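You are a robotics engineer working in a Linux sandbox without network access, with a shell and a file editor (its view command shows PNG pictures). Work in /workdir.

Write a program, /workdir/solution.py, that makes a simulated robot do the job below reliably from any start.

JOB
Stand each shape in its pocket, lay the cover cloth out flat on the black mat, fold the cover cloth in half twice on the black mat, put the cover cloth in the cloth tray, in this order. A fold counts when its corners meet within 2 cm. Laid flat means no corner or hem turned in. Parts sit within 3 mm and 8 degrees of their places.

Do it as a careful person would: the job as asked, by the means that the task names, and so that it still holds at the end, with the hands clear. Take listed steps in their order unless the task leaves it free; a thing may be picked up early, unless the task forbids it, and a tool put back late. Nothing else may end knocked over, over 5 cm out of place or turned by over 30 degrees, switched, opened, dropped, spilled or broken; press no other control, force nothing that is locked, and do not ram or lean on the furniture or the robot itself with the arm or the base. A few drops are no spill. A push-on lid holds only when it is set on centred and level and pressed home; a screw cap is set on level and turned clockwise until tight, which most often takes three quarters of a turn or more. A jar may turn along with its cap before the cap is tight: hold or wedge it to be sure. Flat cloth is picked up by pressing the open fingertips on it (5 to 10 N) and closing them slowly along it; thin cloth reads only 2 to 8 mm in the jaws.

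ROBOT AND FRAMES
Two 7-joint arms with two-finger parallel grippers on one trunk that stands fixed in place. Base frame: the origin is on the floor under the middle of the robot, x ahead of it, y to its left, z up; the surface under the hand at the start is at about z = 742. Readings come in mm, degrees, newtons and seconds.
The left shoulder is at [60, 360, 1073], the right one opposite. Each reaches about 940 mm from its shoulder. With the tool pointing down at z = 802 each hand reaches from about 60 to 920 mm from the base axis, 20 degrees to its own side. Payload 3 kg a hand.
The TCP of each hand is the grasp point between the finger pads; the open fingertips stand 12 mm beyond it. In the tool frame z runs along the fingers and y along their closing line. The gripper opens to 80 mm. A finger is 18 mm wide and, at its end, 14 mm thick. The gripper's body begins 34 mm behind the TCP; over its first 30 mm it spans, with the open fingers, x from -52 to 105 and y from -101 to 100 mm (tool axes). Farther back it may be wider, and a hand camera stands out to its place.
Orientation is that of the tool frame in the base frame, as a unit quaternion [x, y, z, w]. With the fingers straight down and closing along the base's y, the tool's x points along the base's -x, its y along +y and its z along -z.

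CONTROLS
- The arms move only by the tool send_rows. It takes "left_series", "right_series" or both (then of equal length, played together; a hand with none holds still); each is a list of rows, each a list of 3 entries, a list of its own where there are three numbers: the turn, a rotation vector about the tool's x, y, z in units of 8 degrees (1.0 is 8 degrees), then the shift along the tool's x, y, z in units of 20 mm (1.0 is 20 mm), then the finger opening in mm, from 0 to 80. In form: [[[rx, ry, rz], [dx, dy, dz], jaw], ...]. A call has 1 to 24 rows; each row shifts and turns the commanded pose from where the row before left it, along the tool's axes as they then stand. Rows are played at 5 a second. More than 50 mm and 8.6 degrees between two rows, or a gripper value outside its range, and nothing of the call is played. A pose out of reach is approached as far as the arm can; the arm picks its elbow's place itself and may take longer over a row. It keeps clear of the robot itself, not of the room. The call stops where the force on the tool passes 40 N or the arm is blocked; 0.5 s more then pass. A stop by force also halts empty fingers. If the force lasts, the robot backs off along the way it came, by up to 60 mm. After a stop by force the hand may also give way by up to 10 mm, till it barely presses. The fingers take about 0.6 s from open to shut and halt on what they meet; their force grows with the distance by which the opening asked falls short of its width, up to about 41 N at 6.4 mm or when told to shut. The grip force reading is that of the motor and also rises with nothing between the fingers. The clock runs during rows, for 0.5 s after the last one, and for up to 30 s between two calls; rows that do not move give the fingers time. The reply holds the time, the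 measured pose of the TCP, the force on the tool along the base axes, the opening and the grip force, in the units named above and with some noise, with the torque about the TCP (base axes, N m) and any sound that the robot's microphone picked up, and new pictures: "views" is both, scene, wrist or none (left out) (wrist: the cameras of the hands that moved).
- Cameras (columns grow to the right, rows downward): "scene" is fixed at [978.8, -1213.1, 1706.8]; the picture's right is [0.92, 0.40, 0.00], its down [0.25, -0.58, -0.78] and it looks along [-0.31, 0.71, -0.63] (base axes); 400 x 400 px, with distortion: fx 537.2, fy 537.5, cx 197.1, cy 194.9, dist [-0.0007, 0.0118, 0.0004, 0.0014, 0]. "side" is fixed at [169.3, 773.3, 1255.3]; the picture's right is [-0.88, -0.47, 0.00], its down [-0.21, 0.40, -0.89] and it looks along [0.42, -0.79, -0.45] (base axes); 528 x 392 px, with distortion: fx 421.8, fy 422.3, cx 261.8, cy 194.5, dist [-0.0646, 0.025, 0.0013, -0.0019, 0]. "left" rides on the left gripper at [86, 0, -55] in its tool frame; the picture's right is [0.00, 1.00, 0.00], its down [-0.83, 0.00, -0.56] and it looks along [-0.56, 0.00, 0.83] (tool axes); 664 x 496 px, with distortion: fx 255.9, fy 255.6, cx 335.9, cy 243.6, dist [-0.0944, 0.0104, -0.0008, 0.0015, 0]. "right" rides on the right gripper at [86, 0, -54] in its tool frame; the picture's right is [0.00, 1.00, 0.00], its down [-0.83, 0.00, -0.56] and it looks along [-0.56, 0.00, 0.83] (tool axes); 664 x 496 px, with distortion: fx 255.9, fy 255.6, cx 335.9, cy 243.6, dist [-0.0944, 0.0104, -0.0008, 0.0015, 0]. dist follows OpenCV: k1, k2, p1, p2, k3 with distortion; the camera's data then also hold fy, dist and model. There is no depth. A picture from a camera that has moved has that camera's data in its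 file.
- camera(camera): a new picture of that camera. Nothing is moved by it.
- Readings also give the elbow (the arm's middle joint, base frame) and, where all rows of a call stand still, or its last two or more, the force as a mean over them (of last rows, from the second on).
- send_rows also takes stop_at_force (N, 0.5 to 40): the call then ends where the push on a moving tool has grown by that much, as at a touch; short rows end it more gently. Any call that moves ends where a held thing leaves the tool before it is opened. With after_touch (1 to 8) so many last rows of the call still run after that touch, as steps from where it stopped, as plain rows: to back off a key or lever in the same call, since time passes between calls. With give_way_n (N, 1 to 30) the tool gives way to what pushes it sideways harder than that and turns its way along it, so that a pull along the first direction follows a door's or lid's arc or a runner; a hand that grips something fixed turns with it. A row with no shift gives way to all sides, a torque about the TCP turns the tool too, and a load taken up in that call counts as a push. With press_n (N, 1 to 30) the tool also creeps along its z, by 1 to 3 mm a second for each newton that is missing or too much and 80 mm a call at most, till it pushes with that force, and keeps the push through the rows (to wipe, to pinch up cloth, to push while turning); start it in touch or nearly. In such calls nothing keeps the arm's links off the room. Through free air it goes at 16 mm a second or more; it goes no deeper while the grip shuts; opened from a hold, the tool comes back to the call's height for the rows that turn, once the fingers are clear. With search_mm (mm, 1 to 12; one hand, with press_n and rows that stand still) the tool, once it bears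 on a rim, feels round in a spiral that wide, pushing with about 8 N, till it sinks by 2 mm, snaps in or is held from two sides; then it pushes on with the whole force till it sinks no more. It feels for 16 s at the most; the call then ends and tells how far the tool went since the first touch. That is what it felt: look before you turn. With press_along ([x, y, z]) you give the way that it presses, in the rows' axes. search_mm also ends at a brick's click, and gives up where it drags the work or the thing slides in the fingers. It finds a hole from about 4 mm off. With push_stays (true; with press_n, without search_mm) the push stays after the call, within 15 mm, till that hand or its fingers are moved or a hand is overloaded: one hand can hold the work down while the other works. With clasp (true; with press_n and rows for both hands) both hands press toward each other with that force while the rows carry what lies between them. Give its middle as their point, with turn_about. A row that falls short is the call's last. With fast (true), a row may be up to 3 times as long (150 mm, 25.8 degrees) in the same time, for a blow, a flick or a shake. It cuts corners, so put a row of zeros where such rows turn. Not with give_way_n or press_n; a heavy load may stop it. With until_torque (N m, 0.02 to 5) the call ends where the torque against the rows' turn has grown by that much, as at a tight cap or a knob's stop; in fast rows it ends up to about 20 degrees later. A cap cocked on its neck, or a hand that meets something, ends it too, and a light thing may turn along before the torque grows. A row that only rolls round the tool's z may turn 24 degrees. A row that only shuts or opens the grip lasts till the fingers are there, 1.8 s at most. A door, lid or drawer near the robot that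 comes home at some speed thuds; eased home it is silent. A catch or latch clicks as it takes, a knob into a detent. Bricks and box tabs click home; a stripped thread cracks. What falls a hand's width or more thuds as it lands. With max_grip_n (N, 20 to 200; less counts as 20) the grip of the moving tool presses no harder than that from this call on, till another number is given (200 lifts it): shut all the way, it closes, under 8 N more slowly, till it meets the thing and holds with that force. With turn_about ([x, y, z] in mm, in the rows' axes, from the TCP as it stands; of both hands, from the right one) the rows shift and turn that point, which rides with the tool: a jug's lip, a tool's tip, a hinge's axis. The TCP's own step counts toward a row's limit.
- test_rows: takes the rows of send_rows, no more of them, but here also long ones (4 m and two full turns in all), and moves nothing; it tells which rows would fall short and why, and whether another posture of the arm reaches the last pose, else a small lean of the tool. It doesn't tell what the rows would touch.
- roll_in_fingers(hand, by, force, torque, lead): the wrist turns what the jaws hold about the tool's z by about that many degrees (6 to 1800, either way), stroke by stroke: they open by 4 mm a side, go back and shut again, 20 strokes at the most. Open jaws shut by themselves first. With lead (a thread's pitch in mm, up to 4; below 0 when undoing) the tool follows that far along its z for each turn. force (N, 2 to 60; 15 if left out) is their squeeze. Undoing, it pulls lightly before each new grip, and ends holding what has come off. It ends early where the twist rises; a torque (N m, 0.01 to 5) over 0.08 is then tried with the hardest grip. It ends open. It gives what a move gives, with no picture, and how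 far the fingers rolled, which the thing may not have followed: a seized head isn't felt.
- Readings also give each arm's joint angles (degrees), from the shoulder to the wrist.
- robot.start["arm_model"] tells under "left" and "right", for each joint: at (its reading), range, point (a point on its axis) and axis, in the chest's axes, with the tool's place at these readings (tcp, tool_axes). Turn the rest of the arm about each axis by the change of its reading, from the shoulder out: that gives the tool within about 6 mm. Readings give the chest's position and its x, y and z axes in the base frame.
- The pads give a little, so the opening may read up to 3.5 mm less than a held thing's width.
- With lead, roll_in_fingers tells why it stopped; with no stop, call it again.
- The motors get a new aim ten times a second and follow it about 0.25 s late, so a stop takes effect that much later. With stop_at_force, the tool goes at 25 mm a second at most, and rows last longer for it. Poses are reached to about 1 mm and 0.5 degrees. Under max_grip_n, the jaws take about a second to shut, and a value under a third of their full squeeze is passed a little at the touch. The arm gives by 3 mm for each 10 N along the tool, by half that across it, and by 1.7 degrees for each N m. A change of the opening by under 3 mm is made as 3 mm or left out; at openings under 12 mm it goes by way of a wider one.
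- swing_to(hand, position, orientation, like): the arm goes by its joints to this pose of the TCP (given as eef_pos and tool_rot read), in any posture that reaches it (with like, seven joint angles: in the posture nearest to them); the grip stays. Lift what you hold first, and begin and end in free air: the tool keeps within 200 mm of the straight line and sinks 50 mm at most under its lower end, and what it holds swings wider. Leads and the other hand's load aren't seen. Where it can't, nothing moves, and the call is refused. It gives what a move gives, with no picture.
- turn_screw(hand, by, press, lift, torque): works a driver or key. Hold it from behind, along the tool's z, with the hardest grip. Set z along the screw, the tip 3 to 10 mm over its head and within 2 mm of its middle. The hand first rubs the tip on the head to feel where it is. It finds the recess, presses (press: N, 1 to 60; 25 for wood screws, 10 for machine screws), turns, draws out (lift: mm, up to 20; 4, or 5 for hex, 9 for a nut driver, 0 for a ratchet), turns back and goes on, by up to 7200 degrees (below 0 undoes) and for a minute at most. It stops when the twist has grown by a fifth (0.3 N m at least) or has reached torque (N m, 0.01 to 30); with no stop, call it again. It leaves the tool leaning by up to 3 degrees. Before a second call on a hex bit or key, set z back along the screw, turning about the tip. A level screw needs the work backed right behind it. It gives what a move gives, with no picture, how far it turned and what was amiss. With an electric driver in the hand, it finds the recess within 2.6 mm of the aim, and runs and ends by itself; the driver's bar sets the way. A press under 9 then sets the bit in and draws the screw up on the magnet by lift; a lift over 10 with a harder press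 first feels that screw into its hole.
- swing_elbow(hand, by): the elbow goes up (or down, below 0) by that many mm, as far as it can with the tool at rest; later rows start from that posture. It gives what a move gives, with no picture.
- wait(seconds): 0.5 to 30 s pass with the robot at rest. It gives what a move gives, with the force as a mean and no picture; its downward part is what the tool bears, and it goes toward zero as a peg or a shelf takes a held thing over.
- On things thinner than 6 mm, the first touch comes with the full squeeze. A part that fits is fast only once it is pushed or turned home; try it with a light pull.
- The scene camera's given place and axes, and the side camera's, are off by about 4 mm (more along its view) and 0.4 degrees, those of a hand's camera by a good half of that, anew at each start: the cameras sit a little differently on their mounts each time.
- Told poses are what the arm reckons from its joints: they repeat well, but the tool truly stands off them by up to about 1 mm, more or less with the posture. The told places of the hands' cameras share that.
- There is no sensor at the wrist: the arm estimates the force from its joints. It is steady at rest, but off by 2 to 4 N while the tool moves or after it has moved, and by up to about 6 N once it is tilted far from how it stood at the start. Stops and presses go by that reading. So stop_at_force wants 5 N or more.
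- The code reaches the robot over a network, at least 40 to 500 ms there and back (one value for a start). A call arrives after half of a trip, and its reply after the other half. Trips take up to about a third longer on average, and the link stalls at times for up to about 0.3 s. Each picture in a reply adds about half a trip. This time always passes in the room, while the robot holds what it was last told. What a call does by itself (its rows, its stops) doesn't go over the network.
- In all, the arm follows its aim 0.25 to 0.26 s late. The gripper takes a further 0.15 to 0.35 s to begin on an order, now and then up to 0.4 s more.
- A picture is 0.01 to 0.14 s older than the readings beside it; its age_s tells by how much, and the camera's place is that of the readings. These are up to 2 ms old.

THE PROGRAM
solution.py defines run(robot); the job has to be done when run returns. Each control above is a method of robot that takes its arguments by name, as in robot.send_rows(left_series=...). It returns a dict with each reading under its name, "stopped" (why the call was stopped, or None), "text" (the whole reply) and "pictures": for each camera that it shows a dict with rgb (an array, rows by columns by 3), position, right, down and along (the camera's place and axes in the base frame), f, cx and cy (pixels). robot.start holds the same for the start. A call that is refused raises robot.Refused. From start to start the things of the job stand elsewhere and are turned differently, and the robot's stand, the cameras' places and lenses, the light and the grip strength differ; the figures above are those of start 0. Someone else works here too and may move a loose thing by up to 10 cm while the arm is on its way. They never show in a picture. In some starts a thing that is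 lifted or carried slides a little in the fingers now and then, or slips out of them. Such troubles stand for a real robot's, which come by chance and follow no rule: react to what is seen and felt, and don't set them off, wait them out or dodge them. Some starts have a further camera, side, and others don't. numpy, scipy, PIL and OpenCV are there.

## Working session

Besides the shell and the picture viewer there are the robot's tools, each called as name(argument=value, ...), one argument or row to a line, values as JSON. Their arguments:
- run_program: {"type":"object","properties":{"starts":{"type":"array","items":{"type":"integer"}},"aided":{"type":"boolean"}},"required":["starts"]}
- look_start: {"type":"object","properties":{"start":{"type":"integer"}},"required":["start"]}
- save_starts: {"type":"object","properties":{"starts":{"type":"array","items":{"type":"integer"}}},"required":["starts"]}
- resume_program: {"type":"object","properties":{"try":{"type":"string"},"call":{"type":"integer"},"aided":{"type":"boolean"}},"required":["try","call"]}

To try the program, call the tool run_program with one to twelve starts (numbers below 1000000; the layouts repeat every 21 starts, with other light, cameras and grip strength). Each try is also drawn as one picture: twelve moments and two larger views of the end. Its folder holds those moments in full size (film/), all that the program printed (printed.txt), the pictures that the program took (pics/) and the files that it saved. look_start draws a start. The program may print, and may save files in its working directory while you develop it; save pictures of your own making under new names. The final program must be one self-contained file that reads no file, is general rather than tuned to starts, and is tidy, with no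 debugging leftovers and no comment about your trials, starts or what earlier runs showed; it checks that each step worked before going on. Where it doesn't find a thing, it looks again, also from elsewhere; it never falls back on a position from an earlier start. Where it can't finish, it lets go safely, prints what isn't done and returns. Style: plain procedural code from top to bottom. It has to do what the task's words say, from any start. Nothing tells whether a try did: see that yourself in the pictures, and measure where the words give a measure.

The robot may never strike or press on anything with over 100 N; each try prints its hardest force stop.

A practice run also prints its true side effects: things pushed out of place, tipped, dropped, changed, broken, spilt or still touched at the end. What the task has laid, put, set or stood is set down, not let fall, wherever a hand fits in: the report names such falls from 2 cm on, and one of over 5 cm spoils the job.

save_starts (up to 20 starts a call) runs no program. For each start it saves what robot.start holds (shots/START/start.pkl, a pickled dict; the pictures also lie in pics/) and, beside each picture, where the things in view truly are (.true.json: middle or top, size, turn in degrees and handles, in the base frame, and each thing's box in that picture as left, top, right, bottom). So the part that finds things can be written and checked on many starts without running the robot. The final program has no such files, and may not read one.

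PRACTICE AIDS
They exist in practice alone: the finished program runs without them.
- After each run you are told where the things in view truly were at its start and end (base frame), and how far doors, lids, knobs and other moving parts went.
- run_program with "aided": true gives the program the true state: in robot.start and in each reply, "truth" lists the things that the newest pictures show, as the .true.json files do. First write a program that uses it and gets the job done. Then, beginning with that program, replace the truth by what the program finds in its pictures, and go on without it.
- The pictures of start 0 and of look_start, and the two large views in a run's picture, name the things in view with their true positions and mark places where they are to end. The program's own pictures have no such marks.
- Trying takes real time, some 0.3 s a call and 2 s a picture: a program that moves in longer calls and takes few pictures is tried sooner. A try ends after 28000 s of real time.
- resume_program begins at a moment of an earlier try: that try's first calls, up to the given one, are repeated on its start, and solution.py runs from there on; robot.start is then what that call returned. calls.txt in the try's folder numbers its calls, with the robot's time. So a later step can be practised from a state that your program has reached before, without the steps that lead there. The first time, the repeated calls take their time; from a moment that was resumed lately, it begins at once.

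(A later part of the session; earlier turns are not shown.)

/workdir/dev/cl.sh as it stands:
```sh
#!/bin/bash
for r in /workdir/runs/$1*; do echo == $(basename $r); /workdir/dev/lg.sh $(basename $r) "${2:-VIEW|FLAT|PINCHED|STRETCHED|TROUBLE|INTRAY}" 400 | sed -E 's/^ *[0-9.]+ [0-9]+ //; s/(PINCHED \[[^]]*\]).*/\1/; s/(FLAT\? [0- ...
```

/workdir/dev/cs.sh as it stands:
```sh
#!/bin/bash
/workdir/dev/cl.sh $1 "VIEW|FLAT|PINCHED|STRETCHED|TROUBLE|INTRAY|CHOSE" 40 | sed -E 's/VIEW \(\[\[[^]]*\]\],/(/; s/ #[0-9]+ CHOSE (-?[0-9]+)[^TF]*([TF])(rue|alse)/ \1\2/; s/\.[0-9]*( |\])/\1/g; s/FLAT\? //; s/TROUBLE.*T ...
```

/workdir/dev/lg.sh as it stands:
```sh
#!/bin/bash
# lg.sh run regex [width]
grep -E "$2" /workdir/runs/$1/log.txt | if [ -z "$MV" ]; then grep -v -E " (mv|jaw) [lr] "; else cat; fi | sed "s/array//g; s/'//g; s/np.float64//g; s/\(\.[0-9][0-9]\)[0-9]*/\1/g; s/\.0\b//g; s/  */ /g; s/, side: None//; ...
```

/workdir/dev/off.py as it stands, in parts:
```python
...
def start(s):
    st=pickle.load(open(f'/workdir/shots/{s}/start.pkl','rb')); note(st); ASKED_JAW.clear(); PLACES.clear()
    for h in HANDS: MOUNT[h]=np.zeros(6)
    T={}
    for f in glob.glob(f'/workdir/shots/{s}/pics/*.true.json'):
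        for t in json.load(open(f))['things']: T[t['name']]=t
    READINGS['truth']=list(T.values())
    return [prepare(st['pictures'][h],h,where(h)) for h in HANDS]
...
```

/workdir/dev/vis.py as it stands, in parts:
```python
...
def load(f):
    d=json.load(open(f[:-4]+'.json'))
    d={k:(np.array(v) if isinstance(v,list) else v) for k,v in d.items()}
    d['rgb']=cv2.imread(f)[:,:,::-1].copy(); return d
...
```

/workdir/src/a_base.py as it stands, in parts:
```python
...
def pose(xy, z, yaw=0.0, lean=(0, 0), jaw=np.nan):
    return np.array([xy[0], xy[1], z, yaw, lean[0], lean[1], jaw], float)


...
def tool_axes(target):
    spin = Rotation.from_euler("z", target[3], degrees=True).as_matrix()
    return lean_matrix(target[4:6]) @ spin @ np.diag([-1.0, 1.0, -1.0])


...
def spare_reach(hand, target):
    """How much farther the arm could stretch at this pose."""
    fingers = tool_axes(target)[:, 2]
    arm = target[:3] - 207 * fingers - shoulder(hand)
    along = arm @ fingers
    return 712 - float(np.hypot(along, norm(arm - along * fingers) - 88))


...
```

```bash
cd /workdir; python3 - <<'E'
import json,glob,numpy as np
for s in range(21):
    T={}
    for f in glob.glob(f'shots/{s}/pics/*.true.json')+glob.glob(f'shots/{s}/*.true.json'):
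        d=json.load(open(f))
        for t in (d if isinstance(d,list) else d.get('things')): T.setdefault(t['name'],{}).update(t)
    m=np.array(T['black mat']['top'][:2]); t=T['cloth tray']; b=T['shape board']
    print(s,m.astype(int),'tray',(t['top'][:2]-m).astype(int),int((t['yaw']+45)%90-45),'board',(b['centre'][:2]-m).astype(int),int(b['yaw']),end=' | ' if s%2==0 else '\n')
E
echo; MV=1 dev/lg.sh 046_start16 "#(46|47|48|49) " 200 | cut -c1-170; grep -c "passed its limit" runs/046_start13/log.txt; grep -B3 "passed its limit" runs/046_start13/log.txt | sed 's/np.float64//g; s/  */ /g' | cut -c1-200 | head -6; grep "passed its limit" runs/046_start16/log.txt | sed 's/np.float64//g; s/  */ /g' | cut -c1-130 | sed -n '5,12p'
```

```text
0 [ 630 -170] tray [   1 -401] 5 board [111 275] -60 | 1 [ 680 -170] tray [ -39 -426] -18 board [196 352] -151
2 [ 680 -170] tray [  -5 -409] -8 board [ 56 411] 104 | 3 [580 -70] tray [ -70 -403] 11 board [220 364] -6
4 [630 -70] tray [ -51 -422] 8 board [146 294] -78 | 5 [630 -70] tray [ -58 -422] -12 board [ 96 356] -138
6 [ 730 -170] tray [ -69 -417] -2 board [117 379] -93 | 7 [ 630 -220] tray [  47 -387] -10 board [132 433] -96
8 [ 630 -120] tray [  35 -424] -20 board [194 418] 67 | 9 [680 -70] tray [  28 -388] 9 board [111 372] 121
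10 [580 -70] tray [ -21 -407] 19 board [137 451] 87 | 11 [580 -20] tray [  -1 -395] -6 board [ 81 397] 123
12 [630 -70] tray [ -73 -394] -1 board [ 93 438] -94 | 13 [ 580 -220] tray [   0 -417] -1 board [196 410] 66
14 [ 630 -120] tray [ -32 -392] -1 board [160 288] 49 | 15 [ 680 -170] tray [ -93 -366] 1 board [147 394] 45
16 [480 -70] tray [  75 -397] -9 board [ 93 324] -174 | 17 [630 -70] tray [  49 -391] -5 board [106 359] 81
18 [ 580 -120] tray [  38 -406] -10 board [ 97 422] -61 | 19 [680 -70] tray [ -50 -396] -14 board [167 388] 155
20 [630 -70] tray [  15 -419] -12 board [202 340] -119 | 
 89.9 179 #46 mv l [382, 98, 880, -87, 0, 0, 40] err [-0.3 -0.6 -0.6 0.2 0.2 -0.1] F [-0.9, 1.6, 0.5] w 39.7 0.1 q [40, -1, 0, 154, 0, 27, -47] 
 89.9 179 #46 mv r [401, -238, 880, 93, 0, 0, 40] err [-0.3 0.6 -0.1 -0.3 -0. 0.2] F [0.3, 2.5, -0.5] w 40 0.1 q [32, -9, -14, 163, -4, 26, -70] 
 91.8 181 #47 mv l [382, 98, 759, -87, 0, 0, 40] err [-0.4 -0.7 -0.5 0.1 -0.2 0.1] F [-0.7, 0.5, -0.4] w 39.7 0.1 q [42, 22, -2, 150, 4, 8, -50] 
 91.8 181 #47 mv r [401, -238, 759, 93, 0, 0, 40] err [0.2 0.1 0.8 0.2 0.2 0. ] F [-0.6, 1.2, 0.7] w 40 0 q [26, 18, -2, 159, 16, 2, -86] 
 94 187 #48 jaw l [40, 40, 40, 40, 40] [382.2, 97.2, 755.9] F [-0.9, 1.4, -0.3] w 39.7 0.1 stopped in row 5 (right hand): the force on the tool passed its limit at 40 N (
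 94 187 #48 jaw r [40, 40, 40, 40, 40] [401.8, -237.5, 756.1] F [0.5, 1.4, -1.9] w 40.2 0.1 stopped in row 5 (right hand): the force on the tool passed its limit at 40 N 
 97.5 195 #49 closing None
1
 191.5 366 #103 mv r [414, -378, 759, 92, 0, 0, 40] err [-0.8 0.1 -0.4 0.1 -0.2 -0. ] F [0.5, 0.5, 1.4] w 40.0 0.1 q [-5, 18, 0, 161, -8, 1, -89] 
 193.1 369 #104 jaw l [40, 40, 40, 40, 40] [405.5, -66.1, 756.2] F [1.5, 1.3, 5.6] w 40.0 0.1 
 193.1 369 #104 jaw r [40, 40, 40, 40, 40] [413.6, -377.7, 755.3] F [-4.0, 1.7, 29.0] w 40.0 0.2 
 195.8 376 #105 closing stopped in row 4 (right hand): the force on the tool passed its limit at 40 N (the readings are from after the stop); the commanded pose is now the measured one
 189.8 352 #99 jaw l [40, 40, 40, 40, 40] [346.2, 117.5, 755.7] F [1.9, 1.0, 1.1] w 40.0 0.0 stopped in row 5 (right hand): the fo
 189.8 352 #99 jaw r [40, 40, 40, 40, 40] [333.8, -224.1, 755.9] F [0.8, 2.0, 0.8] w 40.0 0.1 stopped in row 5 (right hand): the f
 194.5 362 #101 jaw l [0] [346.4, 117.2, 755.8] F [-0.3, 0.6, 0.2] w 2.2 20.7 stopped in row 1 (right hand): the force on the tool
 194.5 362 #101 jaw r [0] [334.2, -223.5, 757.2] F [0.9, 2.0, 2.1] w 4.9 0.0 stopped in row 1 (right hand): the force on the tool 
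 292.2 525 #151 closing stopped in row 2 (left hand): the force on the tool passed its limit at 40 N (the readings are from after 
```

```bash
cd /workdir; cat > dev/kin.py <<'E'
import pickle,numpy as np,sys
from scipy.spatial.transform import Rotation as R
exec(open('/workdir/src/a_base.py').read())
S=pickle.load(open('/workdir/shots/0/start.pkl','rb')); M=S['arm_model']
def joints(h):
    m=M[h]; return m['joints'] if 'joints' in m else m
def fk(h,q):
    T=np.eye(3); p=np.array([0,0,1073.]); ax=[]; pt=[]
    for j,a in zip(joints(h),q):
        u=np.array(j['axis'],float); c=np.array(j['point'],float); ax.append(T@u); pt.append(T@c+p)
        Q=R.from_rotvec(u*(a-j['at']),degrees=True).as_matrix(); p=p+T@(c-Q@c); T=T@Q
    tcp=T@M[h]['tcp']+p; A=T@np.array(M[h]['tool_axes']).T
    return tcp,A,np.array([[*np.cross(u,tcp-c)/300,*u] for u,c in zip(ax,pt)]).T
def ik(h,t,q=None):
    q=np.array(S[h+'_joint angles'],float) if q is None else q.copy()
    p,A,J=fk(h,q); s=pose(p,p[2],0)
    for g in list(np.linspace(s[:6],t[:6],25))+[t]*3:
        p,A,J=fk(h,q); e=np.r_[(g[:3]-p)/300,R.from_matrix(tool_axes(g)@A.T).as_rotvec()]
        q+=np.degrees(J.T@np.linalg.solve(J@J.T+1e-4*np.eye(6),e))
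    return q,np.linalg.svd(fk(h,q)[2])[1][-1]
if __name__=='__main__':
    print([j['range'] for j in joints('right')])
    for h,q in (('right',[26,18,-2,159,16,2,-86]),('left',[42,22,-2,150,4,8,-50]),('right',[-5,18,0,161,-8,1,-89]),('left',[56,38,-10,120,-24,13,72])): print(q,np.linalg.svd(fk(h,q)[2])[1][-1].round(3))
    for xy,z,yaw in (((401,-238),759,90),((334,-224),759,90),((414,-378),759,90),((450,-378),759,90),((480,-245),759,90),((211,-174),810,90),((211,-174),950,90),((311,-394),810,90),((311,-394),950,90)):
        print(xy,z)
        for lean in ((0,0),(0,-20),(0,20),(-15,0),(-15,-20),(-30,0),(-30,-20))[:3 if z<760 else 9]:
            t=pose(xy,z,yaw,lean); q,s=ik('right',t); print('   ',lean,int(spare_reach('right',t)),q.round().astype(int).tolist(),s.round(2),end='')
        print()
E
python3 dev/kin.py 2>&1 | sed 's/, /,/g' | tail -30
```

```text
Traceback (most recent call last):
  File "/workdir/dev/kin.py",line 22,in <module>
    print([j['range'] for j in joints('right')])
           ~^^^^^^^^^
TypeError: string indices must be integers,not 'str'
```

```bash
cd /workdir; python3 -c "
import pickle
M=pickle.load(open('shots/0/start.pkl','rb'))['arm_model']; print(str(M['right'])[:500]); print({k:type(v) for k,v in M['right'].items()}); print(M['right'].get('tcp'),M['right'].get('tool_axes'))"
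```

```text
{'at': [10.18, -0.6, 4.38, 120.08, 0.01, 60.48, 14.61], 'range': [[-164.0, 164.0], [-99.0, 99.0], [-164.0, 164.0], [6.0, 174.0], [-164.0, 164.0], [-33.0, 179.0], [-209.0, 119.0]], 'point': [[60.0, -360.0, 0.0], [60.0, -360.0, 0.0], [56.8, -360.6, 316.0], [136.6, -339.8, 316.8], [499.4, -245.7, 199.6], [499.4, -245.7, 199.6], [584.7, -223.6, 92.7]], 'axis': [[0.0, 0.0, 1.0], [-0.1768, 0.9843, 0.0], [-0.0103, -0.0018, 0.9999], [-0.2515, 0.9679, -0.0008], [0.8426, 0.2185, -0.4922], [-0.2514, 0.9679
{'at': <class 'list'>, 'range': <class 'list'>, 'point': <class 'list'>, 'axis': <class 'list'>, 'slides': <class 'list'>, 'tcp': <class 'list'>, 'tool_axes': <class 'list'>}
[584.8, -223.6, -7.3] [[-1.0, 0.0009, -0.0007], [0.0009, 1.0, -0.0004], [0.0007, -0.0004, -1.0]]
```

```bash
cd /workdir; sed -i "s/    m=M\[h\]; return m\['joints'\] if 'joints' in m else m/    m=M[h]; return [{k:m[k][i] for k in ('at','range','point','axis')} for i in range(7)]/" dev/kin.py; python3 dev/kin.py 2>&1 | sed 's/, /,/g' | tail -30
```

```text
[[-164.0,164.0],[-99.0,99.0],[-164.0,164.0],[6.0,174.0],[-164.0,164.0],[-33.0,179.0],[-209.0,119.0]]
[26,18,-2,159,16,2,-86] 0.175
[42,22,-2,150,4,8,-50] 0.247
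[-5,18,0,161,-8,1,-89] 0.186
[56,38,-10,120,-24,13,72] 0.315
(401,-238) 759
    (0,0) 417 [15,19,2,159,-13,2,-60] 0.19    (0,-20) 389 [17,19,3,151,-50,26,-21] 0.28    (0,20) 427 [3,20,18,152,82,13,-150] 0.17
(334,-224) 759
    (0,0) 469 [26,16,-4,168,-15,-4,-53] 0.16    (0,-20) 435 [19,15,7,159,-54,25,-11] 0.25    (0,20) 481 [22,16,8,158,104,16,-164] 0.18
(414,-378) 759
    (0,0) 424 [-3,18,0,161,-2,1,-92] 0.19    (0,-20) 419 [7,18,-10,153,-67,18,-27] 0.21    (0,20) 413 [-5,18,3,153,64,21,-155] 0.23
(450,-378) 759
    (0,0) 391 [-4,20,1,155,-4,5,-90] 0.22    (0,-20) 385 [7,21,-9,149,-59,19,-34] 0.23    (0,20) 380 [-10,21,7,148,56,21,-148] 0.25
(480,-245) 759
    (0,0) 348 [7,24,5,147,-13,10,-65] 0.26    (0,-20) 324 [15,25,2,139,-44,29,-32] 0.33    (0,20) 356 [-9,26,24,144,51,12,-128] 0.21
(211,-174) 810
    (0,0) 550 [49,-6,7,183,13,3,-47] 0.08    (0,-20) 493 [31,-4,24,172,-20,29,-16] 0.22    (0,20) 577 [93,-3,-34,172,125,10,-156] 0.16    (-15,0) 516 [44,-5,8,175,34,23,-71] 0.23    (-15,-20) 461 [33,-1,19,167,-1,38,-38] 0.37    (-30,0) 472 [32,0,11,168,32,40,-77] 0.4    (-30,-20) 422 [28,5,17,160,8,50,-50] 0.49
(211,-174) 950
    (0,0) 538 [45,-53,8,181,9,52,-45] 0.36    (0,-20) 477 [43,-38,17,170,-1,63,-34] 0.47    (0,20) 595 [44,-68,0,191,20,45,-59] 0.21    (-15,0) 500 [40,-42,5,174,16,60,-56] 0.45    (-15,-20) 444 [39,-30,14,164,5,70,-44] 0.52    (-30,0) 460 [34,-31,4,166,21,70,-64] 0.52    (-30,-20) 410 [34,-21,12,158,10,78,-52] 0.56
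(311,-394) 810
    (0,0) 537 [3,-4,-17,180,-18,4,-86] 0.08    (0,-20) 534 [-8,-4,-2,174,-72,21,-30] 0.17    (0,20) 518 [30,-5,-40,174,51,21,-150] 0.12    (-15,0) 486 [6,-3,-14,172,-6,26,-92] 0.3    (-15,-20) 484 [3,-1,-5,169,-39,33,-55] 0.31    (-30,0) 429 [3,4,-9,162,-4,45,-93] 0.51    (-30,-20) 428 [5,5,-4,161,-24,49,-67] 0.5
(311,-394) 950
    (0,0) 526 [6,-49,-19,178,-18,51,-85] 0.39    (0,-20) 530 [9,-46,-7,178,-32,54,-66] 0.38    (0,20) 510 [4,-47,-30,176,-3,52,-104] 0.39    (-15,0) 469 [8,-36,-17,168,-12,62,-87] 0.49    (-15,-20) 473 [11,-34,-7,168,-25,65,-70] 0.5    (-30,0) 414 [8,-23,-14,159,-8,74,-90] 0.55    (-30,-20) 419 [10,-21,-6,159,-19,75,-74] 0.56
```

```bash
cd /workdir; dev/cs.sh 046 | cut -c1-150; dev/cs.sh 045 | cut -c1-130
```

```text
== 046_start13
#24 (0.28,810) [241 184 244 135] 45 260 -67F P [2.2,2] gap 192.90
#46 (0.5,794) [254 298 269 241] 32 486 -17T P [2.2,2] gap 348.20
#68 (0.72,772) [339 320 289 335] 29 710 -41T P [6.5,2] gap 336.70
#89 (0.75,764) draw [298 332 306 336] 22 [109 19]
#101 (0.9,764) draw [373 335 376 330] 20 [2 1] FLAT? [373 335 376 330] 20 890 15T P [6.1,2] gap 316.00
#121 (0.82,780) [329 338 344 333] 28 809 -16T P [2.5,2] gap 309.70
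#141 (0.91,773) [338 372 343 370] 21 899 23T P [2.2,6] gap 310.50
#161 (0.77,773) [333 325 314 334 ] 10 758 11T P [2.2,2] gap 297 #175 !! the cloth does not lie flat |  
== 046_start16
#25 (0.28,797) [286 172 194 160] 29 260 -17T P [2.7,4] gap 239.70
#45 (0.77,776) [300 367 292 357] 31 765 -4T P [2.2,2] gap 345 #60 TROUBLE a hand did not get to its place
#76 (0.85,757) [309 369 301 367] 18 796 -13F P [2.4,2] gap 345.30
#96 (0.89,773) [337 371 339 373] 18 904 -0T P [2.2,4] gap 345 #111 TROUBLE a hand did not get to its place
#127 (0.84,752) [298 368 304 373] 7 797 -17F P [4.6,2] gap 346.00
#147 (0.96,761) [362 373 366 368] 15 961 -15T P [1.9,2] gap 521 #156 TROUBLE the cloth is not in the fingers
#170 (0.21,784) [167 280 164 247] 57 185 2T P [5.7,3] gap 316 #184 !! the cloth does not lie flat |  
== 046_start2
#24 (0.29,807) [254 152 216 165] 29 264 -43T P [2.2,10] gap 288.70
#45 (0.54,782) [236 291 284 278] 31 519 -45T P [2.2,2] gap 334.70
#65 (0.84,763) [300 349 341 373] 10 825 -73T P [2,1] gap 328.80
#85 (0.86,761) [318 374 325 361] 13 844 -30T P [2,2] gap 342.80
#105 (0.84,755) draw [306 366 306 372 ] 18 [104 -8]
#117 (0.98,756) draw [375 368 374 366 ] 23 [4 1] FLAT? [375 368 374 366 ] 23 976 -24T P [2.2,2] gap 341.90
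#137 (0.89,762) [331 363 341 363] 20 874 -47T P [2,2] gap 339.80
#157 (0.85,748) draw [308 370 304 369] 8 [103 10]
#169 (0.99,753) draw [376 368 372 369] 13 [ 5 -0] FLAT? [376 368 372 369] 13 983 -37T P [2,1] gap 347 #183 !! the cloth does not lie flat |  
== 046_start5
#24 (0.28,809) [258 212 206 119] 35 265 -35T P [2.3,2] gap 268.70
#44 (0.69,774) [298 354 258 365] 31 695 -7T P [2,2] gap 344.60
#64 (0.84,764) draw [306 368 302 368 ] 27 [104 13]
#76 (0.98,759) draw [376 370 372 364] 19 [3 0] FLAT? [376 370 372 364] 19 977 -4T P [2,2] gap 347.40
#96 (0.88,758) [342 357 340 370] 14 889 -40T P [2,2] gap 344.70
#116 (0.84,746) draw [289 364 308 376] 6 [111 -18 ]
#129 (0.98,749) draw [373 364 375 373] 6 [ 2 -2] FLAT? [373 364 375 373] 6 989 P [1.8,2]
#147 (0.5,756) 1 [191 369 183 381] 8 P [2.5,2]
#166 (0.28,775) 2 [195 201 188 201 ] 16 P [1]
#179 INTRAY ([[603,-363,741 674,-449,745 675,-433,754 594,-345,762]],0.28,781) 
== 045_start16
#24 (0.28,797) [288 171 193 161] 28 -108F P [1.6,3] gap 200.60
#43 (0.68,771) [352 255 357 281] 40 -22T P [2.2,2] gap 218.50
#62 (0.7,779) [338 309 353 253] 10 11T P [30,30] #68 TROUBLE the cloth is not in the fingers
#80 (0.7,778) [336 310 350 257] 10 14T P [11.3,14] #86 TROUBLE the cloth is not in the fingers
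#98 (0.68,778) [325 313 347 258] 11 18T P [2.2,6] gap 282.90
#117 (0.7,767) [343 256 342 310 ] 20 -22T P [2.2,1] gap 226 #130 !! the cloth does not lie flat |  
== 045_start2
#24 (0.29,807) [247 147 226 173] 37 #24 TROUBLE the cloth offers no hold for both hands
#35 (0.29,807) [254 151 219 164] 27 #35 TROUBLE the cloth offers no hold for both hands
#46 (0.29,807) [254 151 217 167] 28 #46 TROUBLE the cloth offers no hold for both hands
#57 (0.29,807) [254 151 217 166] 28 #57 TROUBLE the cloth offers no hold for both hands
#70 (0.29,807) [255 149 218 163] 29 #70 TROUBLE the cloth offers no hold for both hands
#83 (0.29,807) [255 150 217 165 ] 28 #83 !! the cloth does not lie flat |  
== 045_start3
#24 (0.23,804) [209 105 215 178] 45 -72T P [30.9,29] #30 TROUBLE the cloth is not in the fingers
#41 (0.24,803) [212 105 224 185 ] 46 -77T P [10.7,2] gap 361.30
#60 (0.44,785) [317 84 282 470] 60 -30T P [3.4,4] gap 340.00
#79 (0.86,764) [322 371 343 352] 26 -45T P [1.8,1] gap 321.70
#98 (0.91,754) [340 373 338 372 ] 3 12T P [1.8,1] gap 348.10
#119 (0.86,765) [306 372 306 373] 18.08
#131 (0.99,765) [375 370 376 371 ] 15 -1T P [1.8,1] gap 346 #144 !! the cloth does not lie flat |  
== 045_start5
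#24 (0.28,809) [259 213 203 118] 33 -95F P [2,1] gap 369.20
#43 (0.87,763) [387 359 286 382 ] 31 8T P [2.2,2] gap 346.30
#64 (0.84,752) [307 373 302 366] 11.04
#76 (0.99,751) [378 372 373 362] 8 8T P [2.2,2] gap 347.30
#95 (0.91,757) [345 365 338 373] 8 -3T P [2.2,2] gap 342.60
#116 (0.85,747) [307 373 306 376] 9.91
#128 (0.91,747) [332 367 327 374] 9 -29F P [2.2,2] gap 351.10
#147 (0.92,770) [352 376 337 374 ] 7 9T P [2.2,2] gap 348.80
#168 (0.84,746) [306 374 307 376] 8 #174 !! the cloth does not lie flat |  
```

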